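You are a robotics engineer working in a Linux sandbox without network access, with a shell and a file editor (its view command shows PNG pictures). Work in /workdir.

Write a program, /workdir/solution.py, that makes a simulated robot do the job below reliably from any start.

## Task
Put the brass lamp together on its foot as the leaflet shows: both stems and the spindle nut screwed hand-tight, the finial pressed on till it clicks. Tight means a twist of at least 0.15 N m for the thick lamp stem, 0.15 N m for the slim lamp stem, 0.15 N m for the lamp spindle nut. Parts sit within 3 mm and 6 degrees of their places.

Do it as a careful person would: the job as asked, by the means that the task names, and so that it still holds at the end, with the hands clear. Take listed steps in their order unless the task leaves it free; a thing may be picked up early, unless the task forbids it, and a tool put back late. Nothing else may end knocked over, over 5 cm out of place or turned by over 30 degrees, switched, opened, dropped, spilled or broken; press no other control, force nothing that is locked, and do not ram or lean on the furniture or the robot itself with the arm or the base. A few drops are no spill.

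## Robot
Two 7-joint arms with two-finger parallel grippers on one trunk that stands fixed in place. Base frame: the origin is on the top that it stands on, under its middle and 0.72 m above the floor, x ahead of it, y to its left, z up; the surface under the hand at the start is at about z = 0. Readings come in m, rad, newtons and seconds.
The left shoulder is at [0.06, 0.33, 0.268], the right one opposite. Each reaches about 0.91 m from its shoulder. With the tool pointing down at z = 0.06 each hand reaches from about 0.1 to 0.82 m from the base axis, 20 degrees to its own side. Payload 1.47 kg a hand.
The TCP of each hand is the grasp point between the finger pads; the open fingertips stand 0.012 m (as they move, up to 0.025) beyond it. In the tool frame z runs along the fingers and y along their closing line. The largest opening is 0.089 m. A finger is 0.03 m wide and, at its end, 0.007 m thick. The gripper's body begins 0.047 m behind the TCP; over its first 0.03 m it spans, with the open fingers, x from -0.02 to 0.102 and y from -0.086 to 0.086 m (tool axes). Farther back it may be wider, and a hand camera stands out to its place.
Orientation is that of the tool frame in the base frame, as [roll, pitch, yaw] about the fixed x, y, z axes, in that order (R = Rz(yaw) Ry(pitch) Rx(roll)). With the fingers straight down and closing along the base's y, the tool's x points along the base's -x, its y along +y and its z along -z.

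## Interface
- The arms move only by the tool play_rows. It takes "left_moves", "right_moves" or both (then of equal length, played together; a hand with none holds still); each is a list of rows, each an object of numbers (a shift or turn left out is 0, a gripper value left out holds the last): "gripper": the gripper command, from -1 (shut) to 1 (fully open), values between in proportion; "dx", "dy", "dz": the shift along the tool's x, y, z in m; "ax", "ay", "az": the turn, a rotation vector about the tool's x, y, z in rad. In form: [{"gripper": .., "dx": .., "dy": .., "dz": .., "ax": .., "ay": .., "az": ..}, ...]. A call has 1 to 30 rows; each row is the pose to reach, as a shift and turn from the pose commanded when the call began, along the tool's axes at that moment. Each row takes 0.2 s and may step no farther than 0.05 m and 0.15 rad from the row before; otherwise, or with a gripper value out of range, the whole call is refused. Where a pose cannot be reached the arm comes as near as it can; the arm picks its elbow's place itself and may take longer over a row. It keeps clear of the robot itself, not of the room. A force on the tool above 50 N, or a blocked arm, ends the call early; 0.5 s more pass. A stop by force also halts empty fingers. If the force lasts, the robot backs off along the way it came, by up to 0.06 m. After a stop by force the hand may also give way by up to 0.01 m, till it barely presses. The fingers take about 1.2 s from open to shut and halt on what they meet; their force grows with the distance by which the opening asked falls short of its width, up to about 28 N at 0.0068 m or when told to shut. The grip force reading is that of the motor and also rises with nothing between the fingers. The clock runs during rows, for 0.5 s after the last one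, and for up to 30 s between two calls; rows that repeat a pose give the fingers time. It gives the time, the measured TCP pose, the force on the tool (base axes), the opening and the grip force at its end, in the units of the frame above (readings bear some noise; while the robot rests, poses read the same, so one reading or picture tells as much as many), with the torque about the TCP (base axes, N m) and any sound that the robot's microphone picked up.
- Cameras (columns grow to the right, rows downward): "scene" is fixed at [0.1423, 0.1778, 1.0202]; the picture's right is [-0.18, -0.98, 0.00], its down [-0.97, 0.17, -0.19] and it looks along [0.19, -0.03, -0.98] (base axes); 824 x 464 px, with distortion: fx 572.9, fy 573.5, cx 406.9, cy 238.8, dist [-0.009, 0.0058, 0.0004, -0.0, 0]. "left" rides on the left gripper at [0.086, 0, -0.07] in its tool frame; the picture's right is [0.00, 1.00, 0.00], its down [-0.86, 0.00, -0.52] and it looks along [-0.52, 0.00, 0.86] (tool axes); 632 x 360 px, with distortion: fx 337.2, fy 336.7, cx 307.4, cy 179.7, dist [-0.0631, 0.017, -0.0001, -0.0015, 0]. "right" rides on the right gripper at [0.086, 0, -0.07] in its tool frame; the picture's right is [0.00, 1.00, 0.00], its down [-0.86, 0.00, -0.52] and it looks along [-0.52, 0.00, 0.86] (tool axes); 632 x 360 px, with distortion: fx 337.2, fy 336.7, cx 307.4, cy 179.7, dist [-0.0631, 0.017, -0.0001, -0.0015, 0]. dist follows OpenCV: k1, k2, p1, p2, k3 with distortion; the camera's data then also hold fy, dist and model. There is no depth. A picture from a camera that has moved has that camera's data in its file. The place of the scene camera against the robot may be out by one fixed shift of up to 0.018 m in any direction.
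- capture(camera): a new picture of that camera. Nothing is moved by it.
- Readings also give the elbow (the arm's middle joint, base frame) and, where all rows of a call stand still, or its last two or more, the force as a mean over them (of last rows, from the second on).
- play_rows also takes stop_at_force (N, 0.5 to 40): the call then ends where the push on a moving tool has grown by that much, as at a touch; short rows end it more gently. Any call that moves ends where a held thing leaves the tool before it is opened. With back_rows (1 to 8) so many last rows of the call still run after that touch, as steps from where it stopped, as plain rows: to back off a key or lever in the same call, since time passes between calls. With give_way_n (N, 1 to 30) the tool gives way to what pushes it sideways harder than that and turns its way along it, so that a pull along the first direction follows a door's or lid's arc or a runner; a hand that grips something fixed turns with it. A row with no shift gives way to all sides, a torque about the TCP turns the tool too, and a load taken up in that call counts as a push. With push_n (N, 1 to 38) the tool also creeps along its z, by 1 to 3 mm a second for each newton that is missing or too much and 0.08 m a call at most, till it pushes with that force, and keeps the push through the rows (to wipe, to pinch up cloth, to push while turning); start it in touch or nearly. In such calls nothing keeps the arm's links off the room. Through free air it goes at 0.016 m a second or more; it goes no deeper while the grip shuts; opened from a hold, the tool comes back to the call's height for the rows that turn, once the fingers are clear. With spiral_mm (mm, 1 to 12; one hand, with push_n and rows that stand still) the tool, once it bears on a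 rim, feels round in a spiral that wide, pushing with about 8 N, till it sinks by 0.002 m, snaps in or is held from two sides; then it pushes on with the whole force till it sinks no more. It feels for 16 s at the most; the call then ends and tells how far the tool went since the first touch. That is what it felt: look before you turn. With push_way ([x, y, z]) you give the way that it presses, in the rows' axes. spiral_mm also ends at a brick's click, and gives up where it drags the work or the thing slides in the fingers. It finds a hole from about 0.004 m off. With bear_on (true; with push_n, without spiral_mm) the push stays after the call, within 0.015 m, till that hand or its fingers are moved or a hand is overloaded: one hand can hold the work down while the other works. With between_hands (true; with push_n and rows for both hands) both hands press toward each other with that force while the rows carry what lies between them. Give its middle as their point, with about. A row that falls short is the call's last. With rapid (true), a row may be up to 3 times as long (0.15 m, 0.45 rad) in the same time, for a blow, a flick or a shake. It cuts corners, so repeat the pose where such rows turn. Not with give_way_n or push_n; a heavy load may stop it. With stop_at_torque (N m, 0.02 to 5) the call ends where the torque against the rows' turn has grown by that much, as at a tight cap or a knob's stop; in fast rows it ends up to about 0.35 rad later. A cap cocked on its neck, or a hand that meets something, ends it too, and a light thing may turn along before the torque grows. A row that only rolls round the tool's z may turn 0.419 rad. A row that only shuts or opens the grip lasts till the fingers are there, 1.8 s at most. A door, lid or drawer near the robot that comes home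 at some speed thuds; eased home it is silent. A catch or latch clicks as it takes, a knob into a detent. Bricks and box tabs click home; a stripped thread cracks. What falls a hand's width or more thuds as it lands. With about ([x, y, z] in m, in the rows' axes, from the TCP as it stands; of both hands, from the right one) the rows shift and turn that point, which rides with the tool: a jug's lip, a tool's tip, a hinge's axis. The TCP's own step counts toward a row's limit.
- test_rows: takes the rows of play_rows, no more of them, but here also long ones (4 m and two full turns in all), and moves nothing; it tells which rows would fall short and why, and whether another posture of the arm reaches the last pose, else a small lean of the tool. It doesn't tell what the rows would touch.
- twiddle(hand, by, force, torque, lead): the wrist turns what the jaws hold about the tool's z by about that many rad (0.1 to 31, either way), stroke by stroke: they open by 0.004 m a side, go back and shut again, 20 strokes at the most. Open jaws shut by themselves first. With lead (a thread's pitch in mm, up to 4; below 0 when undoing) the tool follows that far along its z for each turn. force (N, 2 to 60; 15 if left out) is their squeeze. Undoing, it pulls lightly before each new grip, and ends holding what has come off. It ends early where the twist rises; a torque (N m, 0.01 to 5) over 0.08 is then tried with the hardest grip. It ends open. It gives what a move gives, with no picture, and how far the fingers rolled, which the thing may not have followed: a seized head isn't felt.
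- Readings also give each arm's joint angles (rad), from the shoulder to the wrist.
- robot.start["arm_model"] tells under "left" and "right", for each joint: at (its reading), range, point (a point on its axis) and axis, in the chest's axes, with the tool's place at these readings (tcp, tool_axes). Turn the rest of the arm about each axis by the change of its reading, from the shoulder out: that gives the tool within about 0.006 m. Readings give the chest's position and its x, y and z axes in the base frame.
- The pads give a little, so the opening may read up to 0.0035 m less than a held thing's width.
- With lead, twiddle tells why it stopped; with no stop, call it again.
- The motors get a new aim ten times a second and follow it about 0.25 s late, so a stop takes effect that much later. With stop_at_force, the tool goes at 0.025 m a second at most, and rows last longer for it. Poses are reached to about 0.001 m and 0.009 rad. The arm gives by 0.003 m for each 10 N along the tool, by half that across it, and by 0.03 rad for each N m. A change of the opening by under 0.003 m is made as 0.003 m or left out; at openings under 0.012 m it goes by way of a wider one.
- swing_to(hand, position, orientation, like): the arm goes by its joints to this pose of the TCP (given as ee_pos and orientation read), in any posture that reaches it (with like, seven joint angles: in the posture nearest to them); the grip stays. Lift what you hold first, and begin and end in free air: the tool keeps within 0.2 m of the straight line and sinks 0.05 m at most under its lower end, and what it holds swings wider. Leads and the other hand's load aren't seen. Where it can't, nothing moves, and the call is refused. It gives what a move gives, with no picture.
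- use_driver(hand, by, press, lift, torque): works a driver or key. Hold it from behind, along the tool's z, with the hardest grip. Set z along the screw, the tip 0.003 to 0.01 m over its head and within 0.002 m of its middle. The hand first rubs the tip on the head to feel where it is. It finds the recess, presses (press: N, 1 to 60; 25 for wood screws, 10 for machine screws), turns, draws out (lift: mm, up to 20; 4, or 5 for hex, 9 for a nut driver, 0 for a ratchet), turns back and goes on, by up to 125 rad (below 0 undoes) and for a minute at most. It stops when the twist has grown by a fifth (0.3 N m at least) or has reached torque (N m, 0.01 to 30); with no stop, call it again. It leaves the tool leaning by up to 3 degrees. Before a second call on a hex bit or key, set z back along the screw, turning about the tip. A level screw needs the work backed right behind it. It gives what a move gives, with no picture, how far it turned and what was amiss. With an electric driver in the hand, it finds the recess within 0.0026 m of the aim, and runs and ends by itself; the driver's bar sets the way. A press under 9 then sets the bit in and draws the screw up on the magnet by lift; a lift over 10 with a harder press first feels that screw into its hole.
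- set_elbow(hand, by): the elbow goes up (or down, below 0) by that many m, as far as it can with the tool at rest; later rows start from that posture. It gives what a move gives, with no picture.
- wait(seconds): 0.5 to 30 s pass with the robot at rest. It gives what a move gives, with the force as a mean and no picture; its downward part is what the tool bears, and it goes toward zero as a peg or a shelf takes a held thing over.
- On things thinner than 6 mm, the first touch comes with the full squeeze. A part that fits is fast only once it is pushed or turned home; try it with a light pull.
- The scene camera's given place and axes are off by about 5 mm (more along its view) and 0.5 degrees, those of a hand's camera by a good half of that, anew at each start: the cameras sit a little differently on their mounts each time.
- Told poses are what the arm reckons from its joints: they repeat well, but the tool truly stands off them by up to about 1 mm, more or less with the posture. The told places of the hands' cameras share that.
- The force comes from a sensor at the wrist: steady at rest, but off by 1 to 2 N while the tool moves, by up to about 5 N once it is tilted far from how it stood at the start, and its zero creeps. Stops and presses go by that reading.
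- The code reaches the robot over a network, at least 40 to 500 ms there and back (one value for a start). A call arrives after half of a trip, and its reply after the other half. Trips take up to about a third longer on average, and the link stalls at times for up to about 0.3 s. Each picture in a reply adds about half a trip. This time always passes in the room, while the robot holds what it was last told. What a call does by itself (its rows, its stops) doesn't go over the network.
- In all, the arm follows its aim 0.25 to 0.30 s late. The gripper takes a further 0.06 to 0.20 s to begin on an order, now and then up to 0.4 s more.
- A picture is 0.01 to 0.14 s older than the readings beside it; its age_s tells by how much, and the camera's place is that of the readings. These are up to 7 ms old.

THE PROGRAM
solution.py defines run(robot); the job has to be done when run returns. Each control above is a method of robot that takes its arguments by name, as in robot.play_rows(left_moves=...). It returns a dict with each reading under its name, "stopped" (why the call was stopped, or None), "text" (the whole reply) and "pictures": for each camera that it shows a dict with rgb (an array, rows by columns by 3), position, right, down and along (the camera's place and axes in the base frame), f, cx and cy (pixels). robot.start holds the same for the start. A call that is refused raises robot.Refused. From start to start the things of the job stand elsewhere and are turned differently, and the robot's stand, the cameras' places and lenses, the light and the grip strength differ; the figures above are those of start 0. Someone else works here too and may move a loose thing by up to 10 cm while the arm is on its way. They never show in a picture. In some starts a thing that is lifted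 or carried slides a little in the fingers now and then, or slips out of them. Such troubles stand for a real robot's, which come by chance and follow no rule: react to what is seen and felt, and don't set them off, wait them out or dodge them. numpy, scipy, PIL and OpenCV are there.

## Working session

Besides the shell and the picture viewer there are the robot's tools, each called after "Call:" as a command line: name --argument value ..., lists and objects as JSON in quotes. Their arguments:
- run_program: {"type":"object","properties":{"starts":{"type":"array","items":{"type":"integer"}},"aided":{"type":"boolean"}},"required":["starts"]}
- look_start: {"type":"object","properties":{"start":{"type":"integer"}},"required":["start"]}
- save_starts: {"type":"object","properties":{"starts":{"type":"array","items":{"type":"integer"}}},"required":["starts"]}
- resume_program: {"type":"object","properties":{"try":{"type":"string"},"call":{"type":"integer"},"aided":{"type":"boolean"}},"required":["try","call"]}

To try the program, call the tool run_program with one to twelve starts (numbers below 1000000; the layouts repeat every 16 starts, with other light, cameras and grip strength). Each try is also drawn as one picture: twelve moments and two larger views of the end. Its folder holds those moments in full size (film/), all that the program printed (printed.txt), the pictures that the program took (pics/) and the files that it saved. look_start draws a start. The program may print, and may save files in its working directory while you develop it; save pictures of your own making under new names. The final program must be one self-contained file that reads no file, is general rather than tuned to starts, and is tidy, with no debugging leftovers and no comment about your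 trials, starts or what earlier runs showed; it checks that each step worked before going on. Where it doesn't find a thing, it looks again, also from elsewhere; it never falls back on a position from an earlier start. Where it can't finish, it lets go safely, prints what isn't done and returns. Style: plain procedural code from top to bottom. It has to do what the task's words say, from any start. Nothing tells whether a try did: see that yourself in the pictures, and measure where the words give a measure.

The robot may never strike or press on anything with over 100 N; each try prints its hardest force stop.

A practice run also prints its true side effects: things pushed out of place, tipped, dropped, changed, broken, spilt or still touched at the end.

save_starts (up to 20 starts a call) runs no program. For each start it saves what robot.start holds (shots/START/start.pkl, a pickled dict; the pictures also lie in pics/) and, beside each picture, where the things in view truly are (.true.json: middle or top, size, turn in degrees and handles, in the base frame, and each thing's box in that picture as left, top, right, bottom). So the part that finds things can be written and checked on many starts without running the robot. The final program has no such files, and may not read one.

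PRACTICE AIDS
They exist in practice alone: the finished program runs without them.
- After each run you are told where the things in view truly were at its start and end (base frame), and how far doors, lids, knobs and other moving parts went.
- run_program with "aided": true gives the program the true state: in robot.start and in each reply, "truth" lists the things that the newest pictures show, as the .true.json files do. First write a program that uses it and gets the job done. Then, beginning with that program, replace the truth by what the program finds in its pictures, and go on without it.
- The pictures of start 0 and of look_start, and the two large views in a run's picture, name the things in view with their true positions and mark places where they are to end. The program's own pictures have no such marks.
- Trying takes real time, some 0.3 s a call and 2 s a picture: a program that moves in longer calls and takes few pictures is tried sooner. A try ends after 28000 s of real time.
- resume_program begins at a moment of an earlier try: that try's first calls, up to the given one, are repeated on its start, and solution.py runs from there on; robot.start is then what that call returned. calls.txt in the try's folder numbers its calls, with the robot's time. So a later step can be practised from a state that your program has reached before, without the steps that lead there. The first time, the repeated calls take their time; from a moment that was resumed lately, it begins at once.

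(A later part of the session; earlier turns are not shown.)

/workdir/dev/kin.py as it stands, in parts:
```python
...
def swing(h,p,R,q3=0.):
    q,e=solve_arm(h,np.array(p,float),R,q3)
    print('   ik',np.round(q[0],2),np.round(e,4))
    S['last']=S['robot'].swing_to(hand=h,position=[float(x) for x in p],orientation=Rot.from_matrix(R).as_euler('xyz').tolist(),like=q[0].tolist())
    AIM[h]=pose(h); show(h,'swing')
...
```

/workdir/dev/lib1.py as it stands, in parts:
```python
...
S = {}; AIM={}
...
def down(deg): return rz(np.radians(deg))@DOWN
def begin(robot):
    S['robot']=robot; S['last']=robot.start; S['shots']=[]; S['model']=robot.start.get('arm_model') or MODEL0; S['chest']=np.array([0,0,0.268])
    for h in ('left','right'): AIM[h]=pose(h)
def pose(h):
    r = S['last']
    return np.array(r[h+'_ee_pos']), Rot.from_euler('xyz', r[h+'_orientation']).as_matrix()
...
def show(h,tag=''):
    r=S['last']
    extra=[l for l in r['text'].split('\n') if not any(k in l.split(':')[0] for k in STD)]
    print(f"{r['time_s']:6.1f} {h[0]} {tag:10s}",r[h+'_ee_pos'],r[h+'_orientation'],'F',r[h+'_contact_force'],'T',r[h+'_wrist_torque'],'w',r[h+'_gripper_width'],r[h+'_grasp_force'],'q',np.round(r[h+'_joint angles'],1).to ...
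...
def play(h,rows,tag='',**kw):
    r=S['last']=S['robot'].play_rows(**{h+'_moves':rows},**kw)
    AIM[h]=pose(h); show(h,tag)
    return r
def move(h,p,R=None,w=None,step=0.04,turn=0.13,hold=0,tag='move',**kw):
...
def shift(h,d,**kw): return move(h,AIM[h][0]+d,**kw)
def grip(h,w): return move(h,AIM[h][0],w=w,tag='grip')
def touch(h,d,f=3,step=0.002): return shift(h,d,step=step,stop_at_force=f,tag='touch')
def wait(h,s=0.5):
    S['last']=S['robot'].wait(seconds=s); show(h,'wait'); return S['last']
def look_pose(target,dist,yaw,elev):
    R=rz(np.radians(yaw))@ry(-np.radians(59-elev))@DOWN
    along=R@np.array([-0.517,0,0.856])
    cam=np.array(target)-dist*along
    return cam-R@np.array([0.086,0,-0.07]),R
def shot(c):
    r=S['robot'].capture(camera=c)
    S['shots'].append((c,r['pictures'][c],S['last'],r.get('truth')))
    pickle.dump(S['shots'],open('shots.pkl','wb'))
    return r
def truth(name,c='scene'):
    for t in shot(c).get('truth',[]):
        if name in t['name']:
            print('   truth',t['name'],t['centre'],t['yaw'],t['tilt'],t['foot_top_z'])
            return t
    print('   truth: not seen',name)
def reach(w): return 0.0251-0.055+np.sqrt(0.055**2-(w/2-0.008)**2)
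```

Call:
run_program --starts '[0]' --aided true

```text
start 0: the program ran to its end; ended at 61 s after 42 calls; force stops 0; side effects: none; picture: runs/009_start0/film.png
truly, at the start (base frame, m): lamp drip dish middle [0.405, 0.303, 0.016], turned -167.0 degrees; round lamp bead middle [0.209, 0.319, 0.019], turned -56.0 degrees; flat lamp collar middle [0.307, 0.335, 0.014], turned -90.0 degrees; spouted oil bowl middle [0.449, 0.091, 0.018], turned 143.0 degrees; thick lamp stem middle [0.305, 0.008, 0.025], turned 76.0 degrees; slim lamp stem middle [0.171, 0.146, 0.019], turned 81.0 degrees; lamp spindle nut middle [0.15, 0.228, 0.012], turned 136.0 degrees; pointed lamp finial middle [0.546, 0.328, 0.01], turned 56.0 degrees; mug middle [0.314, 0.532, 0.124], turned -114.0 degrees; mug middle [0.383, 0.525, 0.124], turned -128.0 degrees; tea cup middle [0.473, 0.531, 0.116], turned -97.0 degrees; paper napkin middle [0.325, 0.649, 0.092], its own corners [[0.257, 0.716, 0.117], [0.254, 0.581, 0.114], [0.404, 0.581, 0.088], [0.404, 0.717, 0.088]], 100% lying open; serving tray middle [0.45, 0.6, 0.1], turned -90.0 degrees; paper napkin middle [0.326, 0.649, 0.089], its own corners [[0.256, 0.716, 0.113], [0.254, 0.581, 0.111], [0.404, 0.581, 0.086], [0.404, 0.717, 0.086]], 100% lying open; paper napkin middle [0.325, 0.649, 0.088], its own corners [[0.256, 0.717, 0.112], [0.254, 0.581, 0.109], [0.404, 0.582, 0.085], [0.404, 0.718, 0.085]], 97% lying open; tea cup middle [0.547, 0.523, 0.116], turned -92.0 degrees
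truly, at the end (base frame, m): lamp drip dish middle [0.303, 0.175, 0.05], turned 173.0 degrees; round lamp bead middle [0.209, 0.319, 0.019], turned -56.0 degrees; flat lamp collar middle [0.307, 0.335, 0.014], turned -90.0 degrees; spouted oil bowl middle [0.449, 0.091, 0.018], turned 143.0 degrees; thick lamp stem middle [0.399, -0.001, 0.057], turned 86.0 degrees; slim lamp stem middle [0.171, 0.146, 0.019], turned 80.0 degrees; lamp spindle nut middle [0.15, 0.228, 0.012], turned 136.0 degrees; pointed lamp finial middle [0.546, 0.328, 0.01], turned 56.0 degrees; teaspoon middle [0.38, -0.16, 0.007], turned 93.0 degrees; teaspoon middle [0.42, -0.16, 0.007], turned 86.0 degrees; blue polishing board middle [0.342, 0.175, 0.005], turned -90.0 degrees; lamp foot middle [0.302, 0.175, 0.034], turned -90.0 degrees; saucer middle [0.275, -0.155, 0.009], turned -90.0 degrees; saucer middle [0.275, -0.32, 0.009], turned -90.0 degrees; milk jug middle [0.48, -0.25, 0.05], turned 60.0 degrees; mesh napkin holder middle [0.67, -0.1, 0.049], turned -90.0 degrees
4, 0.489, 2.902] F [0.1, -0.1, 0.7] T [0.05, 0.08, -0.02] w 0.0553 0.0 q [0.9, 0.1, 0.0, 2.6, -1.4, 0.3, -1.1]
  40.1 l grip       [0.3146, 0.0053, 0.0402] [3.14, 0.489, 2.902] F [0.2, 0.2, 0.7] T [0.01, 0.08, -0.03] w 0.032 16.5 q [0.9, 0.1, 0.0, 2.6, -1.4, 0.3, -1.1]
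  41.5 l grip       [0.3146, 0.0053, 0.0402] [3.14, 0.489, 2.902] F [0.0, -0.1, 0.7] T [0.05, 0.05, -0.02] w 0.0316 27.3 q [0.9, 0.1, 0.0, 2.6, -1.4, 0.3, -1.1]
  43.2 l move       [0.3133, 0.0061, 0.1403] [3.142, 0.489, 2.902] F [-0.2, -0.3, -2.5] T [0.03, 0.03, -0.02] w 0.032 27.9 q [0.9, -0.2, 0.0, 2.7, -0.8, 0.4, -1.7]
  44.3 l wait       [0.3134, 0.006, 0.14] [-3.14, 0.489, 2.904] F [0.0, -0.1, -2.8] T [0.05, 0.04, -0.02] w 0.032 27.6 q [0.9, -0.2, 0.0, 2.7, -0.8, 0.4, -1.7]
   truth thick lamp stem [0.304, 0.008, 0.125] 77.0 90 [0.105, 0.145]
   ik [ 0.31  0.18  0.    2.27  1.22  1.22 -2.4 ] [0.]
  47.7 l swing      [0.4054, 0.0145, 0.1671] [-3.131, -1.081, -1.932] F [0.2, 0.3, -2.2] T [0.03, -0.13, 0.03] w 0.032 27.9 q [0.3, 0.2, -0.0, 2.3, 1.2, 1.2, -2.4]
   truth thick lamp stem [0.4, 0.0, 0.178] 85.0 0 [0.13, 0.226]
  49.9 l move       [0.4038, 0.0144, 0.0549] [3.141, -1.087, -1.915] F [-0.1, -0.3, -2.7] T [0.0, -0.14, 0.05] w 0.032 27.7 q [0.3, 0.5, 0.0, 2.2, 1.3, 1.1, -2.7]
  52.9 l touch      [0.404, 0.0147, 0.0463] [3.14, -1.086, -1.913] F [0.0, -0.2, -2.6] T [0.02, -0.14, 0.03] w 0.032 27.5 q [0.3, 0.5, 0.0, 2.2, 1.3, 1.1, -2.7] stopped in row 12 (left hand): the force on the tool changed by as much as was asked; the commanded pose now lies on the row's line, as far along as the tool got
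   truth thick lamp stem [0.399, 0.0, 0.057] 85.0 0 [0.009, 0.105]
  54.5 l grip       [0.4041, 0.0138, 0.0461] [3.14, -1.087, -1.915] F [0.3, 0.0, 0.4] T [-0.04, -0.1, 0.0] w 0.0597 0.0 q [0.3, 0.5, 0.0, 2.2, 1.3, 1.1, -2.7]
   truth thick lamp stem [0.399, -0.001, 0.057] 86.0 0 [0.009, 0.105]
  55.8 l move       [0.4194, 0.0555, 0.0895] [3.135, -1.085, -1.91] F [-0.2, 0.3, 0.7] T [-0.03, -0.14, 0.05] w 0.0597 0.0 q [0.2, 0.4, -0.0, 2.2, 1.2, 1.2, -2.6]
  57.1 l move       [0.4194, 0.0553, 0.1897] [3.131, -1.082, -1.908] F [0.0, 0.0, 0.1] T [-0.08, -0.1, 0.03] w 0.0597 0.0 q [0.2, 0.1, -0.0, 2.2, 1.1, 1.3, -2.4]
   ik [ 0.77  0.04  0.    2.07 -0.    1.02  0.07] [0.]
  60.7 l swing      [0.3995, -0.0006, 0.2002] [3.14, -0.002, -0.701] F [0.1, -0.1, 0.3] T [0.01, 0.02, 0.0] w 0.0597 0.1 q [0.6, 0.0, 0.1, 2.1, -0.0, 1.0, 0.1]
   truth thick lamp stem [0.399, -0.001, 0.057] 86.0 0 [0.009, 0.105]
```

```bash
cd /workdir; d=$(ls -d runs/* | tail -1); cat $d/printed.txt | cut -c1-220 | head -34; tail -1 $d/calls.txt
```

```text
   ik [ 0.32 -0.79  0.    2.49 -0.    1.45 -0.03] [0.]
   3.4 r swing      [0.2999, -0.2503, 0.2996] [-3.141, 0.002, 0.349] F [-0.1, 0.0, 0.6] T [0.01, -0.03, 0.0] w 0.0887 0.1 q [0.3, -0.8, 0.0, 2.5, 0.0, 1.5, -0.0]
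   ik [ 0.09 -0.24  0.    2.64 -0.    0.75  0.09] [0.]
   6.9 l swing      [0.4047, 0.3, 0.1195] [-3.14, -0.004, -0.002] F [-0.2, -0.2, 0.3] T [0.03, -0.02, 0.01] w 0.0887 0.0 q [0.1, -0.2, 0.0, 2.6, 0.0, 0.7, 0.1]
   8.0 l move       [0.4049, 0.3001, 0.0702] [-3.138, 0.002, 0.0] F [-0.1, -0.2, 0.2] T [0.03, -0.02, 0.0] w 0.0887 0.0 q [0.1, -0.1, 0.0, 2.7, 0.0, 0.6, 0.1]
   truth lamp drip dish [0.405, 0.303, 0.016] -167.0 0 [0.009, 0.023]
   9.5 l move       [0.4043, 0.3029, 0.0457] [3.14, 0.005, 0.0] F [-0.3, 0.1, 0.3] T [-0.02, -0.05, 0.0] w 0.0325 0.1 q [0.0, -0.0, 0.0, 2.7, 0.0, 0.5, 0.1]
  10.4 l grip       [0.4044, 0.3028, 0.0458] [3.14, 0.005, 0.0] F [-0.2, 0.1, 0.3] T [-0.01, -0.04, 0.0] w 0.0325 0.1 q [0.0, -0.0, 0.0, 2.7, 0.0, 0.5, 0.1]
  13.4 l touch      [0.4047, 0.3026, 0.0364] [3.14, 0.005, 0.0] F [-0.1, -0.2, 0.6] T [0.03, -0.01, 0.0] w 0.0325 0.1 q [0.0, 0.0, 0.0, 2.7, 0.0, 0.4, 0.1] stopped in row 12 (left hand): the force on the tool changed by 
  14.6 l grip       [0.4049, 0.3026, 0.0368] [3.14, 0.005, 0.0] F [0.3, 0.0, 0.1] T [0.01, 0.0, 0.02] w 0.0269 18.8 q [0.0, 0.0, 0.0, 2.7, 0.0, 0.4, 0.1]
  16.0 l grip       [0.4049, 0.3026, 0.0368] [3.14, 0.005, 0.0] F [0.3, -0.6, 0.1] T [0.07, 0.0, 0.0] w 0.0269 27.1 q [0.0, 0.0, 0.0, 2.7, 0.0, 0.4, 0.1]
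  18.3 l move       [0.4047, 0.3026, 0.1061] [3.14, 0.005, 0.0] F [0.0, 0.2, -1.5] T [-0.03, 0.0, 0.0] w 0.0269 26.9 q [0.0, -0.2, 0.0, 2.6, 0.0, 0.7, 0.1]
  20.8 l move       [0.3016, 0.1755, 0.0945] [3.136, -0.002, -0.344] F [-0.2, 0.0, -1.5] T [0.01, -0.03, 0.0] w 0.0269 27.6 q [0.3, -0.4, 0.2, 2.9, 0.2, 0.7, 0.1]
   truth lamp drip dish [0.302, 0.176, 0.073] 173.0 0 [0.066, 0.081]
  21.8 l move       [0.3018, 0.1742, 0.0949] [3.14, -0.003, -0.346] F [-0.2, 0.1, -1.5] T [-0.01, -0.03, 0.0] w 0.0269 27.5 q [0.3, -0.4, 0.2, 2.9, 0.2, 0.7, 0.1]
   truth lamp drip dish [0.302, 0.175, 0.074] 173.0 0 [0.067, 0.082]
  25.4 l touch      [0.3023, 0.1745, 0.0713] [3.14, -0.002, -0.346] F [0.2, -0.2, -1.2] T [0.04, 0.02, 0.01] w 0.0269 27.5 q [0.3, -0.3, 0.3, 2.9, 0.2, 0.6, 0.1] stopped in row 14 (left hand): the force on the tool chang
   truth lamp drip dish [0.303, 0.175, 0.05] 173.0 0 [0.043, 0.057]
   truth lamp foot [0.302, 0.175, 0.034] -90.0 0 [0.009, 0.058]
  26.8 l grip       [0.3026, 0.1743, 0.071] [3.14, -0.003, -0.346] F [0.3, -0.3, 0.6] T [0.04, 0.04, 0.0] w 0.0343 0.0 q [0.3, -0.3, 0.3, 2.9, 0.2, 0.6, 0.1]
  27.9 l move       [0.3024, 0.1743, 0.1509] [3.14, -0.007, -0.345] F [-0.1, 0.0, 0.7] T [0.0, -0.04, 0.0] w 0.0343 0.0 q [0.4, -0.6, 0.2, 2.8, 0.2, 0.9, 0.1]
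   truth lamp drip dish [0.303, 0.175, 0.05] 173.0 0 [0.043, 0.057]
   truth thick lamp stem [0.305, 0.008, 0.025] 76.0 90 [0.005, 0.045]
   ik [ 0.92 -0.18  0.    2.32 -0.    1.    0.68] [0.]
  29.9 l swing      [0.305, 0.0075, 0.1999] [3.14, 0.005, -0.248] F [0.0, 0.2, 0.6] T [-0.04, 0.0, 0.0] w 0.0343 0.2 q [0.9, -0.2, 0.0, 2.3, 0.0, 1.0, 0.7]
   truth thick lamp stem [0.305, 0.008, 0.025] 76.0 90 [0.005, 0.045]
   ik [ 0.99 -0.27  0.    2.65 -0.72  0.5  -1.8 ] [0.]
  33.8 l swing      [0.3144, 0.0054, 0.1602] [3.14, 0.488, 2.892] F [0.0, -0.2, 0.5] T [0.06, 0.05, -0.02] w 0.0343 0.0 q [1.0, -0.3, -0.0, 2.7, -0.7, 0.5, -1.8]
  35.5 l grip       [0.3143, 0.0056, 0.16] [3.14, 0.489, 2.894] F [-0.2, -0.1, 0.6] T [0.04, 0.04, -0.02] w 0.0553 0.0 q [1.0, -0.3, -0.0, 2.7, -0.7, 0.5, -1.8]
  37.7 l move       [0.3145, 0.0054, 0.0401] [3.14, 0.489, 2.902] F [0.1, -0.1, 0.7] T [0.05, 0.08, -0.02] w 0.0553 0.0 q [0.9, 0.1, 0.0, 2.6, -1.4, 0.3, -1.1]
  40.1 l grip       [0.3146, 0.0053, 0.0402] [3.14, 0.489, 2.902] F [0.2, 0.2, 0.7] T [0.01, 0.08, -0.03] w 0.032 16.5 q [0.9, 0.1, 0.0, 2.6, -1.4, 0.3, -1.1]
  41.5 l grip       [0.3146, 0.0053, 0.0402] [3.14, 0.489, 2.902] F [0.0, -0.1, 0.7] T [0.05, 0.05, -0.02] w 0.0316 27.3 q [0.9, 0.1, 0.0, 2.6, -1.4, 0.3, -1.1]
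  43.2 l move       [0.3133, 0.0061, 0.1403] [3.142, 0.489, 2.902] F [-0.2, -0.3, -2.5] T [0.03, 0.03, -0.02] w 0.032 27.9 q [0.9, -0.2, 0.0, 2.7, -0.8, 0.4, -1.7]
  44.3 l wait       [0.3134, 0.006, 0.14] [-3.14, 0.489, 2.904] F [0.0, -0.1, -2.8] T [0.05, 0.04, -0.02] w 0.032 27.6 q [0.9, -0.2, 0.0, 2.7, -0.8, 0.4, -1.7]
42 60.8 s capture
```

```bash
cd /workdir; cat dev/lib1.py dev/kin.py > solution.py; cat >> solution.py <<'EOF'
def twid(h,**kw):
    S['last']=S['robot'].twiddle(hand=h,**kw); AIM[h]=pose(h); show(h,'twiddle')
def run(robot):
    S['last']=robot.wait(seconds=0.5); robot.start.update(S['last'])
    begin(robot)
    h='left'
    F=np.array([0.302,0.175])
    t=truth('thick','left'); c=np.array(t['centre'])
    grip(h,0.05)
    move(h,[c[0],c[1],0.07],down(160))
    touch(h,[0,0,-0.03],2,0.001)
    move(h,[c[0],c[1],0.059]); grip(h,0.028); grip(h,0.04)
    move(h,[c[0],c[1],0.059],down(70)); grip(h,0.028); grip(h,0.04)
    move(h,[c[0],c[1],0.059],down(160)); grip(h,0.028); grip(h,0)
    truth('thick','left')
    shift(h,[0,0,0.08],step=0.02)
    move(h,[*F,0.12],down(160),step=0.02)
    t=truth('thick','left')
    touch(h,[0,0,-0.03],3,0.001); truth('thick','left'); wait(h)
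    p,R=look_pose([*F,0.07],0.22,70,15); swing('right',p,R); shot('right')
    play(h,[{}]*5,'push',push_n=6); truth('thick','left')
    for k in range(3):
        play(h,[dict(az=0.25*i) for i in range(1,7)],'turn',push_n=6,stop_at_torque=0.1); truth('thick','left')
        if k==0: break
    twid(h,by=6.28,force=15,torque=0.05,lead=1.25); truth('thick','left'); truth('foot','left')
    twid(h,by=31,force=15,torque=0.05,lead=1.25); truth('thick','left'); truth('foot','left')
    shot('right')
EOF
```

```text
(no output)
```

Call:
resume_program --try "runs/009_start0" --call 42 --aided true

```text
start 0: the program ran to its end; ended at 196 s after 34 calls; force stops 0; side effects: none; picture: runs/010_start0/film.png
truly, at the start (base frame, m): lamp drip dish middle [0.405, 0.303, 0.016], turned -167.0 degrees; round lamp bead middle [0.209, 0.319, 0.019], turned -56.0 degrees; flat lamp collar middle [0.307, 0.335, 0.014], turned -90.0 degrees; spouted oil bowl middle [0.449, 0.091, 0.018], turned 143.0 degrees; thick lamp stem middle [0.305, 0.008, 0.025], turned 76.0 degrees; slim lamp stem middle [0.171, 0.146, 0.019], turned 81.0 degrees; lamp spindle nut middle [0.15, 0.228, 0.012], turned 136.0 degrees; pointed lamp finial middle [0.546, 0.328, 0.01], turned 56.0 degrees; mug middle [0.314, 0.532, 0.124], turned -114.0 degrees; mug middle [0.383, 0.525, 0.124], turned -128.0 degrees; tea cup middle [0.473, 0.531, 0.116], turned -97.0 degrees; paper napkin middle [0.325, 0.649, 0.092], its own corners [[0.257, 0.716, 0.117], [0.254, 0.581, 0.114], [0.404, 0.581, 0.088], [0.404, 0.717, 0.088]], 100% lying open; serving tray middle [0.45, 0.6, 0.1], turned -90.0 degrees; paper napkin middle [0.326, 0.649, 0.089], its own corners [[0.256,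 0.716, 0.113], [0.254, 0.581, 0.111], [0.404, 0.581, 0.086], [0.404, 0.717, 0.086]], 100% lying open; paper napkin middle [0.325, 0.649, 0.088], its own corners [[0.256, 0.717, 0.112], [0.254, 0.581, 0.109], [0.404, 0.582, 0.085], [0.404, 0.718, 0.085]], 97% lying open; tea cup middle [0.547, 0.523, 0.116], turned -92.0 degrees
truly, at the end (base frame, m): lamp drip dish middle [0.303, 0.175, 0.05], turned 173.0 degrees; round lamp bead middle [0.209, 0.319, 0.019], turned -56.0 degrees; flat lamp collar middle [0.307, 0.335, 0.014], turned -90.0 degrees; spouted oil bowl middle [0.449, 0.091, 0.018], turned 143.0 degrees; thick lamp stem middle [0.302, 0.175, 0.098], turned -109.0 degrees; slim lamp stem middle [0.171, 0.146, 0.019], turned 79.0 degrees; lamp spindle nut middle [0.15, 0.228, 0.012], turned 136.0 degrees; pointed lamp finial middle [0.546, 0.328, 0.01], turned 56.0 degrees; lamp foot middle [0.302, 0.175, 0.034], turned -90.0 degrees; blue polishing board middle [0.342, 0.175, 0.005], turned -90.0 degrees; saucer middle [0.275, -0.155, 0.009], turned -90.0 degrees; teaspoon middle [0.38, -0.16, 0.007], turned 93.0 degrees; teaspoon middle [0.42, -0.16, 0.007], turned 86.0 degrees; lamp leaflet middle [0.665, 0.175, 0.133], turned -90.0 degrees; sugar bowl lid middle [0.55, -0.125, 0.076], turned -90.0 degrees; sugar bowl middle [0.55, -0.125, 0.033], turned -90.0 degrees
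]
  85.1 l grip       [0.3986, -0.0006, 0.0587] [-3.14, -0.005, -0.353] F [0.5, -0.1, 0.1] T [0.02, 0.05, 0.01] w 0.032 27.4 q [0.6, 0.3, 0.1, 2.2, -0.1, 0.6, 0.5]
   truth thick lamp stem [0.4, -0.001, 0.057] 85.0 0 [0.009, 0.105]
  87.0 l move       [0.3987, -0.0004, 0.1387] [-3.14, -0.005, -0.353] F [0.4, 0.1, -2.6] T [-0.01, 0.05, 0.0] w 0.032 27.8 q [0.6, 0.1, 0.2, 2.2, -0.0, 0.8, 0.4]
  89.8 l move       [0.3013, 0.1759, 0.1188] [3.14, 0.0, -0.345] F [0.2, 0.3, -2.5] T [-0.04, 0.03, 0.01] w 0.032 27.5 q [0.6, -0.5, 0.0, 2.8, 0.0, 0.8, 0.2]
   truth thick lamp stem [0.302, 0.175, 0.117] 86.0 0 [0.069, 0.165]
  94.0 l touch      [0.301, 0.1752, 0.1039] [3.14, 0.0, -0.345] F [-1.2, 0.3, -1.5] T [-0.02, 0.02, 0.01] w 0.032 28.2 q [0.6, -0.4, 0.0, 2.8, 0.0, 0.7, 0.2] stopped in row 17 (left hand): the force on the tool changed by as much as was asked; the commanded pose now lies on the row's line, as far along as the tool got
   truth thick lamp stem [0.302, 0.175, 0.102] 85.0 0 [0.054, 0.15]
  95.3 l wait       [0.301, 0.1752, 0.1039] [3.14, 0.0, -0.345] F [-1.3, 0.4, -1.6] T [-0.03, 0.05, 0.01] w 0.032 27.6 q [0.6, -0.4, 0.0, 2.8, 0.0, 0.7, 0.2]
   ik [ 1.18 -0.03  0.    2.44  2.54  0.05  0.57] [0.]
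  99.0 r swing      [0.2666, 0.0792, 0.1357] [3.141, 0.768, -1.922] F [-0.5, 0.2, -0.2] T [0.01, -0.05, -0.04] w 0.0887 0.0 q [1.1, -0.0, 0.0, 2.4, 2.6, 0.0, 0.6]
 101.1 l push       [0.3011, 0.1751, 0.1038] [3.14, 0.002, -0.345] F [-2.3, 1.5, 2.5] T [0.02, 0.07, 0.01] w 0.032 27.4 q [0.6, -0.4, 0.0, 2.8, 0.0, 0.7, 0.2]
   truth thick lamp stem [0.302, 0.175, 0.102] 85.0 0 [0.054, 0.15]
 103.1 l turn       [0.3022, 0.1755, 0.1036] [3.142, -0.002, -1.848] F [0.2, 4.4, 3.3] T [0.12, 0.29, 0.03] w 0.032 27.7 q [0.8, -0.4, -0.3, 2.8, -0.2, 0.7, -1.2]
   truth thick lamp stem [0.302, 0.175, 0.102] -1.0 0 [0.054, 0.15]
 132.9 l twiddle    [0.3018, 0.1744, 0.1021] [-3.136, -0.011, -1.854] F [0.3, 0.1, 0.5] T [-0.02, 0.03, 0.0] w 0.0485 0.1 q [0.9, -0.5, -0.4, 2.8, -0.2, 0.7, -1.1] fingers rolled: 6.283 strokes: 4
   truth thick lamp stem [0.302, 0.175, 0.1] -1.0 0 [0.052, 0.148]
   truth lamp foot [0.302, 0.175, 0.034] -90.0 0 [0.009, 0.058]
 195.3 l twiddle    [0.3021, 0.175, 0.0989] [-3.133, 0.009, 2.147] F [0.3, -0.4, 0.4] T [0.05, 0.03, 0.0] w 0.0491 0.0 q [1.4, -0.6, -1.0, 2.8, -0.7, 0.9, -3.1] fingers rolled: 14.835 strokes: 6
   truth thick lamp stem [0.302, 0.175, 0.098] -109.0 0 [0.05, 0.146]
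   truth lamp foot [0.302, 0.175, 0.034] -90.0 0 [0.009, 0.058]
```

```bash
cd /workdir; d=$(ls -d runs/* | tail -1); cat $d/printed.txt | sed 's/q \[[^]]*\]//' | cut -c1-420 ; tail -1 $d/calls.txt
```

```text
   truth thick lamp stem [0.399, -0.001, 0.057] 86.0 0 [0.009, 0.105]
  63.5 l grip       [0.3995, -0.0002, 0.2001] [3.14, -0.002, -0.702] F [0.3, 0.0, 0.4] T [0.0, 0.04, 0.0] w 0.0496 0.0 
  64.9 l move       [0.3993, -0.0001, 0.0696] [-3.138, 0.007, -0.344] F [0.0, 0.1, 0.3] T [-0.02, -0.01, -0.01] w 0.0496 0.0 
  68.5 l touch      [0.3997, -0.0005, 0.058] [-3.138, 0.005, -0.346] F [-0.3, 0.4, 1.3] T [-0.03, -0.01, 0.0] w 0.0496 0.0  stopped in row 15 (left hand): the force on the tool changed by as much as was asked; the commanded pose now lies on the row's line, as far along as the tool got
  69.4 l move       [0.3984, -0.0013, 0.0588] [-3.138, 0.005, -0.346] F [0.1, -0.1, 0.6] T [0.01, 0.02, 0.01] w 0.0496 0.1 
  71.4 l grip       [0.3985, -0.0012, 0.0587] [-3.14, 0.005, -0.346] F [0.5, -0.2, 0.5] T [0.01, -0.01, -0.01] w 0.032 16.3 
  72.5 l grip       [0.3984, -0.0011, 0.0586] [-3.14, 0.005, -0.346] F [0.2, 0.1, 0.5] T [-0.01, 0.03, 0.0] w 0.0396 0.1 
  75.8 l move       [0.3988, -0.0015, 0.0589] [-3.138, -0.002, -1.918] F [-0.1, -0.3, 0.5] T [0.02, -0.01, -0.01] w 0.0396 0.1 
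  77.6 l grip       [0.3987, -0.0013, 0.0586] [-3.138, 0.0, -1.918] F [0.6, -0.5, 0.4] T [0.04, 0.07, 0.01] w 0.032 16.9 
  78.6 l grip       [0.3987, -0.0012, 0.0586] [-3.138, 0.0, -1.918] F [0.4, -0.1, 0.3] T [0.02, 0.05, 0.01] w 0.0396 0.0 
  81.9 l move       [0.3984, -0.0005, 0.0587] [3.14, 0.0, -0.351] F [0.0, 0.0, 0.2] T [0.0, 0.0, 0.01] w 0.0396 0.1 
  83.7 l grip       [0.3985, -0.0006, 0.0587] [-3.14, -0.005, -0.353] F [0.5, 0.1, 0.1] T [0.02, 0.04, 0.01] w 0.032 17.2 
  85.1 l grip       [0.3986, -0.0006, 0.0587] [-3.14, -0.005, -0.353] F [0.5, -0.1, 0.1] T [0.02, 0.05, 0.01] w 0.032 27.4 
   truth thick lamp stem [0.4, -0.001, 0.057] 85.0 0 [0.009, 0.105]
  87.0 l move       [0.3987, -0.0004, 0.1387] [-3.14, -0.005, -0.353] F [0.4, 0.1, -2.6] T [-0.01, 0.05, 0.0] w 0.032 27.8 
  89.8 l move       [0.3013, 0.1759, 0.1188] [3.14, 0.0, -0.345] F [0.2, 0.3, -2.5] T [-0.04, 0.03, 0.01] w 0.032 27.5 
   truth thick lamp stem [0.302, 0.175, 0.117] 86.0 0 [0.069, 0.165]
  94.0 l touch      [0.301, 0.1752, 0.1039] [3.14, 0.0, -0.345] F [-1.2, 0.3, -1.5] T [-0.02, 0.02, 0.01] w 0.032 28.2  stopped in row 17 (left hand): the force on the tool changed by as much as was asked; the commanded pose now lies on the row's line, as far along as the tool got
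   truth thick lamp stem [0.302, 0.175, 0.102] 85.0 0 [0.054, 0.15]
  95.3 l wait       [0.301, 0.1752, 0.1039] [3.14, 0.0, -0.345] F [-1.3, 0.4, -1.6] T [-0.03, 0.05, 0.01] w 0.032 27.6 
   ik [ 1.18 -0.03  0.    2.44  2.54  0.05  0.57] [0.]
  99.0 r swing      [0.2666, 0.0792, 0.1357] [3.141, 0.768, -1.922] F [-0.5, 0.2, -0.2] T [0.01, -0.05, -0.04] w 0.0887 0.0 
 101.1 l push       [0.3011, 0.1751, 0.1038] [3.14, 0.002, -0.345] F [-2.3, 1.5, 2.5] T [0.02, 0.07, 0.01] w 0.032 27.4 
   truth thick lamp stem [0.302, 0.175, 0.102] 85.0 0 [0.054, 0.15]
 103.1 l turn       [0.3022, 0.1755, 0.1036] [3.142, -0.002, -1.848] F [0.2, 4.4, 3.3] T [0.12, 0.29, 0.03] w 0.032 27.7 
   truth thick lamp stem [0.302, 0.175, 0.102] -1.0 0 [0.054, 0.15]
 132.9 l twiddle    [0.3018, 0.1744, 0.1021] [-3.136, -0.011, -1.854] F [0.3, 0.1, 0.5] T [-0.02, 0.03, 0.0] w 0.0485 0.1  fingers rolled: 6.283 strokes: 4
   truth thick lamp stem [0.302, 0.175, 0.1] -1.0 0 [0.052, 0.148]
   truth lamp foot [0.302, 0.175, 0.034] -90.0 0 [0.009, 0.058]
 195.3 l twiddle    [0.3021, 0.175, 0.0989] [-3.133, 0.009, 2.147] F [0.3, -0.4, 0.4] T [0.05, 0.03, 0.0] w 0.0491 0.0  fingers rolled: 14.835 strokes: 6
   truth thick lamp stem [0.302, 0.175, 0.098] -109.0 0 [0.05, 0.146]
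   truth lamp foot [0.302, 0.175, 0.034] -90.0 0 [0.009, 0.058]
76 195.8 s capture
```

```bash
cd /workdir; cat >> dev/lib1.py <<'EOF'
def twid(h,**kw):
    S['last']=S['robot'].twiddle(hand=h,**kw); AIM[h]=pose(h); show(h,'twiddle')
def resume(robot):
    robot.start.update(robot.wait(seconds=0.5)); begin(robot)
EOF
cat dev/lib1.py dev/kin.py > solution.py; cat >> solution.py <<'EOF'
def run(robot):
    resume(robot)
    h='left'
    F=np.array([0.302,0.175])
    twid(h,by=31,force=15,torque=0.05,lead=1.25); truth('thick','left'); truth('foot','left')
    print(S['last']['text'])
    S['last']=robot.set_elbow(hand=h,by=0.2); AIM[h]=pose(h); show(h,'elbow')
    p=pose(h)[0]
    move(h,[0.302,0.175,p[2]],down(100),turn=0.14)
    move(h,[0.302,0.175,p[2]],down(190),turn=0.14)
    grip(h,0.028); grip(h,0)
    play(h,[{}]*5,'push',push_n=12)
    for k in range(8):
        play(h,[dict(az=0.02*i) for i in range(1,6)],'turn',push_n=12,stop_at_torque=0.3); wait(h); truth('thick','left'); truth('foot','left')
        if abs(S['last']['left_wrist_torque'][2])>0.35: break
    shot('right')
EOF
```

```text
(no output)
```

Call:
resume_program --try "runs/010_start0" --call 76 --aided true

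```text
start 0: the program ran to its end; ended at 257 s after 23 calls; force stops 0; side effects: lamp vase is still touched; picture: runs/011_start0/film.png
truly, at the start (base frame, m): lamp drip dish middle [0.405, 0.303, 0.016], turned -167.0 degrees; round lamp bead middle [0.209, 0.319, 0.019], turned -56.0 degrees; flat lamp collar middle [0.307, 0.335, 0.014], turned -90.0 degrees; spouted oil bowl middle [0.449, 0.091, 0.018], turned 143.0 degrees; thick lamp stem middle [0.305, 0.008, 0.025], turned 76.0 degrees; slim lamp stem middle [0.171, 0.146, 0.019], turned 81.0 degrees; lamp spindle nut middle [0.15, 0.228, 0.012], turned 136.0 degrees; pointed lamp finial middle [0.546, 0.328, 0.01], turned 56.0 degrees; mug middle [0.314, 0.532, 0.124], turned -114.0 degrees; mug middle [0.383, 0.525, 0.124], turned -128.0 degrees; tea cup middle [0.473, 0.531, 0.116], turned -97.0 degrees; paper napkin middle [0.325, 0.649, 0.092], its own corners [[0.257, 0.716, 0.117], [0.254, 0.581, 0.114], [0.404, 0.581, 0.088], [0.404, 0.717, 0.088]], 100% lying open; serving tray middle [0.45, 0.6, 0.1], turned -90.0 degrees; paper napkin middle [0.326, 0.649, 0.089], its own corners [[0.256, 0.716, 0.113], [0.254, 0.581, 0.111], [0.404, 0.581, 0.086], [0.404, 0.717, 0.086]], 100% lying open; paper napkin middle [0.325, 0.649, 0.088], its own corners [[0.256, 0.717, 0.112], [0.254, 0.581, 0.109], [0.404, 0.582, 0.085], [0.404, 0.718, 0.085]], 97% lying open; tea cup middle [0.547, 0.523, 0.116], turned -92.0 degrees
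truly, at the end (base frame, m): lamp drip dish middle [0.303, 0.174, 0.05], turned 172.0 degrees; round lamp bead middle [0.209, 0.319, 0.019], turned -56.0 degrees; flat lamp collar middle [0.307, 0.335, 0.014], turned -90.0 degrees; spouted oil bowl middle [0.45, 0.091, 0.018], turned 143.0 degrees; thick lamp stem middle [0.303, 0.174, 0.097], turned 70.0 degrees; slim lamp stem middle [0.171, 0.146, 0.019], turned 79.0 degrees; lamp spindle nut middle [0.15, 0.228, 0.012], turned 136.0 degrees; pointed lamp finial middle [0.546, 0.328, 0.01], turned 56.0 degrees; lamp foot middle [0.303, 0.174, 0.033], turned -91.0 degrees; blue polishing board middle [0.342, 0.175, 0.005], turned -90.0 degrees; saucer middle [0.275, -0.155, 0.009], turned -90.0 degrees; teaspoon middle [0.38, -0.16, 0.007], turned 93.0 degrees; teaspoon middle [0.42, -0.16, 0.007], turned 86.0 degrees; lamp leaflet middle [0.665, 0.175, 0.133], turned -90.0 degrees; sugar bowl lid middle [0.55, -0.125, 0.076], turned -90.0 degrees; sugar bowl middle [0.55, -0.125, 0.033], turned -90.0 degrees
.0, 0.0, 1.0]]
fingers rolled: 3.176
strokes: 4
stopped: the twist at the wrist rose to the torque asked for
 235.9 l elbow      [0.3019, 0.1749, 0.0982] [3.136, -0.016, -1.312] F [0.1, -0.5, 0.5] T [0.07, 0.01, 0.01] w 0.0491 0.0 q [0.8, -0.4, -0.3, 2.9, -0.2, 0.7, -0.6] left hand out of reach, approached as far as the arm can: row 1
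 236.7 l move       [0.3016, 0.1748, 0.0981] [-3.141, -0.004, -1.394] F [0.1, 0.4, 1.3] T [0.04, -0.01, 0.0] w 0.0491 0.1 q [0.9, -0.4, -0.3, 2.9, -0.2, 0.7, -0.7]
 239.8 l move       [0.3023, 0.1751, 0.0981] [3.14, 0.0, 0.176] F [0.1, -0.1, 0.9] T [0.04, 0.0, 0.01] w 0.0491 0.0 q [0.6, -0.4, 0.0, 2.9, 0.0, 0.7, 0.7]
 241.8 l grip       [0.3023, 0.1746, 0.0982] [3.14, 0.0, 0.178] F [0.2, -0.1, 0.8] T [0.0, 0.01, 0.0] w 0.0325 17.4 q [0.6, -0.4, 0.0, 2.9, 0.0, 0.7, 0.7]
 243.2 l grip       [0.3023, 0.1746, 0.0982] [3.14, 0.0, 0.178] F [0.0, -0.1, 0.8] T [0.0, 0.01, 0.01] w 0.0325 27.4 q [0.6, -0.4, 0.0, 2.9, 0.0, 0.7, 0.7]
 244.9 l push       [0.3024, 0.1746, 0.0982] [3.14, 0.0, 0.178] F [-1.8, 2.7, 10.2] T [0.07, 0.12, -0.02] w 0.0325 27.2 q [0.6, -0.4, 0.0, 2.9, 0.0, 0.7, 0.7]
 247.3 l turn       [0.3025, 0.1746, 0.098] [3.14, -0.003, 0.089] F [-2.9, 3.5, 12.6] T [0.16, 0.12, 0.25] w 0.032 26.6 q [0.6, -0.4, -0.0, 2.9, -0.0, 0.7, 0.7]
 248.4 l wait       [0.3025, 0.1745, 0.098] [3.14, -0.005, 0.087] F [-2.7, 3.4, 12.5] T [0.15, 0.14, 0.22] w 0.032 27.3 q [0.6, -0.4, -0.0, 2.9, -0.0, 0.7, 0.7]
   truth thick lamp stem [0.302, 0.174, 0.097] 78.0 0 [0.049, 0.145]
   truth lamp foot [0.302, 0.174, 0.033] -90.0 0 [0.009, 0.058]
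 250.9 l turn       [0.3027, 0.1744, 0.098] [3.14, -0.005, -0.007] F [-4.1, -0.3, 11.9] T [0.14, 0.1, 0.39] w 0.032 26.5 q [0.6, -0.4, -0.0, 2.9, -0.0, 0.7, 0.6]
 252.0 l wait       [0.3028, 0.1744, 0.098] [3.14, -0.005, -0.009] F [-3.9, -0.3, 11.9] T [0.17, 0.11, 0.32] w 0.032 26.5 q [0.6, -0.4, -0.0, 2.9, -0.0, 0.7, 0.6]
   truth thick lamp stem [0.302, 0.174, 0.097] 74.0 0 [0.049, 0.145]
   truth lamp foot [0.302, 0.174, 0.033] -90.0 0 [0.009, 0.058]
 255.3 l turn       [0.3031, 0.1744, 0.0983] [3.14, -0.005, -0.101] F [-4.3, -0.5, 11.8] T [0.16, -0.08, 0.54] w 0.032 26.3 q [0.6, -0.4, -0.0, 2.9, -0.0, 0.7, 0.5]
 256.4 l wait       [0.3031, 0.1744, 0.0983] [3.14, -0.005, -0.103] F [-4.5, 0.0, 12.2] T [0.14, -0.1, 0.47] w 0.032 27.0 q [0.6, -0.4, -0.0, 2.9, -0.0, 0.7, 0.5]
   truth thick lamp stem [0.303, 0.174, 0.097] 70.0 0 [0.049, 0.145]
   truth lamp foot [0.303, 0.174, 0.033] -91.0 0 [0.009, 0.058]
```

```bash
cd /workdir; d=$(ls -d runs/* | tail -1); cat $d/printed.txt | cut -c1-420 ; tail -1 $d/calls.txt
```

```text
 234.5 l twiddle    [0.3019, 0.1749, 0.0982] [3.136, -0.016, -1.312] F [0.1, -0.4, 0.3] T [0.05, 0.01, 0.01] w 0.0491 0.1 q [0.8, -0.4, -0.3, 2.9, -0.2, 0.7, -0.6] fingers rolled: 3.176 strokes: 4 stopped: the twist at the wrist rose to the torque asked for
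   truth thick lamp stem [0.302, 0.175, 0.097] 81.0 0 [0.049, 0.145]
   truth lamp foot [0.302, 0.175, 0.034] -90.0 0 [0.009, 0.058]
time_s: 234.5
left_ee_pos: [0.3019, 0.1749, 0.0982]
left_orientation: [3.136, -0.016, -1.312]
left_contact_force: [0.1, -0.4, 0.3]
left_mean force: [0.2, -0.46, 0.45]
left_wrist_torque: [0.05, 0.01, 0.01]
left_gripper_width: 0.0491
left_grasp_force: 0.1
left_joint angles: [0.841, -0.431, -0.312, 2.857, -0.178, 0.698, -0.621]
left_elbow: [0.021, 0.398, 0.5551]
right_ee_pos: [0.2668, 0.0793, 0.1356]
right_orientation: [-3.142, 0.77, -1.922]
right_contact_force: [0.1, -0.3, 0.2]
right_mean force: [0.12, -0.28, 0.26]
right_wrist_torque: [-0.01, 0.02, 0.0]
right_gripper_width: 0.0887
right_grasp_force: 0.0
right_joint angles: [1.131, -0.026, 0.049, 2.442, 2.546, 0.052, 0.567]
right_elbow: [0.077, -0.288, 0.562]
chest position: [0.0001, 0.0001, 0.2679]
chest axes: [[1.0, 0.0, 0.0], [0.0, 1.0, 0.0], [0.0, 0.0, 1.0]]
fingers rolled: 3.176
strokes: 4
stopped: the twist at the wrist rose to the torque asked for
 235.9 l elbow      [0.3019, 0.1749, 0.0982] [3.136, -0.016, -1.312] F [0.1, -0.5, 0.5] T [0.07, 0.01, 0.01] w 0.0491 0.0 q [0.8, -0.4, -0.3, 2.9, -0.2, 0.7, -0.6] left hand out of reach, approached as far as the arm can: row 1
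 236.7 l move       [0.3016, 0.1748, 0.0981] [-3.141, -0.004, -1.394] F [0.1, 0.4, 1.3] T [0.04, -0.01, 0.0] w 0.0491 0.1 q [0.9, -0.4, -0.3, 2.9, -0.2, 0.7, -0.7]
 239.8 l move       [0.3023, 0.1751, 0.0981] [3.14, 0.0, 0.176] F [0.1, -0.1, 0.9] T [0.04, 0.0, 0.01] w 0.0491 0.0 q [0.6, -0.4, 0.0, 2.9, 0.0, 0.7, 0.7]
 241.8 l grip       [0.3023, 0.1746, 0.0982] [3.14, 0.0, 0.178] F [0.2, -0.1, 0.8] T [0.0, 0.01, 0.0] w 0.0325 17.4 q [0.6, -0.4, 0.0, 2.9, 0.0, 0.7, 0.7]
 243.2 l grip       [0.3023, 0.1746, 0.0982] [3.14, 0.0, 0.178] F [0.0, -0.1, 0.8] T [0.0, 0.01, 0.01] w 0.0325 27.4 q [0.6, -0.4, 0.0, 2.9, 0.0, 0.7, 0.7]
 244.9 l push       [0.3024, 0.1746, 0.0982] [3.14, 0.0, 0.178] F [-1.8, 2.7, 10.2] T [0.07, 0.12, -0.02] w 0.0325 27.2 q [0.6, -0.4, 0.0, 2.9, 0.0, 0.7, 0.7]
 247.3 l turn       [0.3025, 0.1746, 0.098] [3.14, -0.003, 0.089] F [-2.9, 3.5, 12.6] T [0.16, 0.12, 0.25] w 0.032 26.6 q [0.6, -0.4, -0.0, 2.9, -0.0, 0.7, 0.7]
 248.4 l wait       [0.3025, 0.1745, 0.098] [3.14, -0.005, 0.087] F [-2.7, 3.4, 12.5] T [0.15, 0.14, 0.22] w 0.032 27.3 q [0.6, -0.4, -0.0, 2.9, -0.0, 0.7, 0.7]
   truth thick lamp stem [0.302, 0.174, 0.097] 78.0 0 [0.049, 0.145]
   truth lamp foot [0.302, 0.174, 0.033] -90.0 0 [0.009, 0.058]
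 250.9 l turn       [0.3027, 0.1744, 0.098] [3.14, -0.005, -0.007] F [-4.1, -0.3, 11.9] T [0.14, 0.1, 0.39] w 0.032 26.5 q [0.6, -0.4, -0.0, 2.9, -0.0, 0.7, 0.6]
 252.0 l wait       [0.3028, 0.1744, 0.098] [3.14, -0.005, -0.009] F [-3.9, -0.3, 11.9] T [0.17, 0.11, 0.32] w 0.032 26.5 q [0.6, -0.4, -0.0, 2.9, -0.0, 0.7, 0.6]
   truth thick lamp stem [0.302, 0.174, 0.097] 74.0 0 [0.049, 0.145]
   truth lamp foot [0.302, 0.174, 0.033] -90.0 0 [0.009, 0.058]
 255.3 l turn       [0.3031, 0.1744, 0.0983] [3.14, -0.005, -0.101] F [-4.3, -0.5, 11.8] T [0.16, -0.08, 0.54] w 0.032 26.3 q [0.6, -0.4, -0.0, 2.9, -0.0, 0.7, 0.5]
 256.4 l wait       [0.3031, 0.1744, 0.0983] [3.14, -0.005, -0.103] F [-4.5, 0.0, 12.2] T [0.14, -0.1, 0.47] w 0.032 27.0 q [0.6, -0.4, -0.0, 2.9, -0.0, 0.7, 0.5]
   truth thick lamp stem [0.303, 0.174, 0.097] 70.0 0 [0.049, 0.145]
   truth lamp foot [0.303, 0.174, 0.033] -91.0 0 [0.009, 0.058]
99 256.9 s capture
```

```bash
cd /workdir; cat dev/lib1.py dev/kin.py > solution.py; cat >> solution.py <<'EOF'
def run(robot):
    resume(robot)
    h='left'
    F=np.array([0.3027,0.1744])
    grip(h,0.05); shift(h,[0,0,0.13])
    swing('right',[0.3,-0.25,0.3],down(200))
    swing(h,[0.449,0.091,0.2],down(150))
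    move(h,[0.449,0.091,0.07],down(150))
    t=truth('bowl','left'); c=np.array(t['centre'])
    for w in [0,0.03,0.033,0.036,0.04]:
        grip(h,w); move(h,[c[0],c[1],0.05])
        touch(h,[0,0,-0.02],2,0.001); shift(h,[0,0,0.012])
    grip(h,0.033); touch(h,[0,0,-0.02],2,0.001)
    grip(h,0.023); grip(h,0.019)
    shift(h,[0,0,0.03],step=0.005); wait(h)
    truth('bowl','left')
    shift(h,[0,0,-0.029],step=0.005); grip(h,0.034); shift(h,[0,0,0.17])
    for name,d,top in [('bead',0.04,0.02),('collar',0.052,0.01)]:
        t=truth(name,'scene'); c=np.array(t['centre'])
        swing(h,[c[0],c[1],0.2],down(180)); grip(h,d+0.02)
        move(h,[c[0],c[1],0.07],down(180))
        t=truth(name,'left'); c=np.array(t['centre'])
        move(h,[c[0],c[1],0.009+0.002+reach(d)],down(180),step=0.01)
        grip(h,d-0.004); grip(h,0)
        shift(h,[0,0,0.15],step=0.02); wait(h)
        move(h,[*F,0.18],down(160),step=0.02)
        t=truth(name,'left')
        shift(h,[*(F-t['centre'][:2]),0]); truth(name,'left')
        touch(h,[0,0,-0.07],3,0.003); truth(name,'left'); truth('foot','left')
        grip(h,d+0.015); shift(h,[0,0,0.08]); truth(name,'left')
EOF
```

```text
(no output)
```

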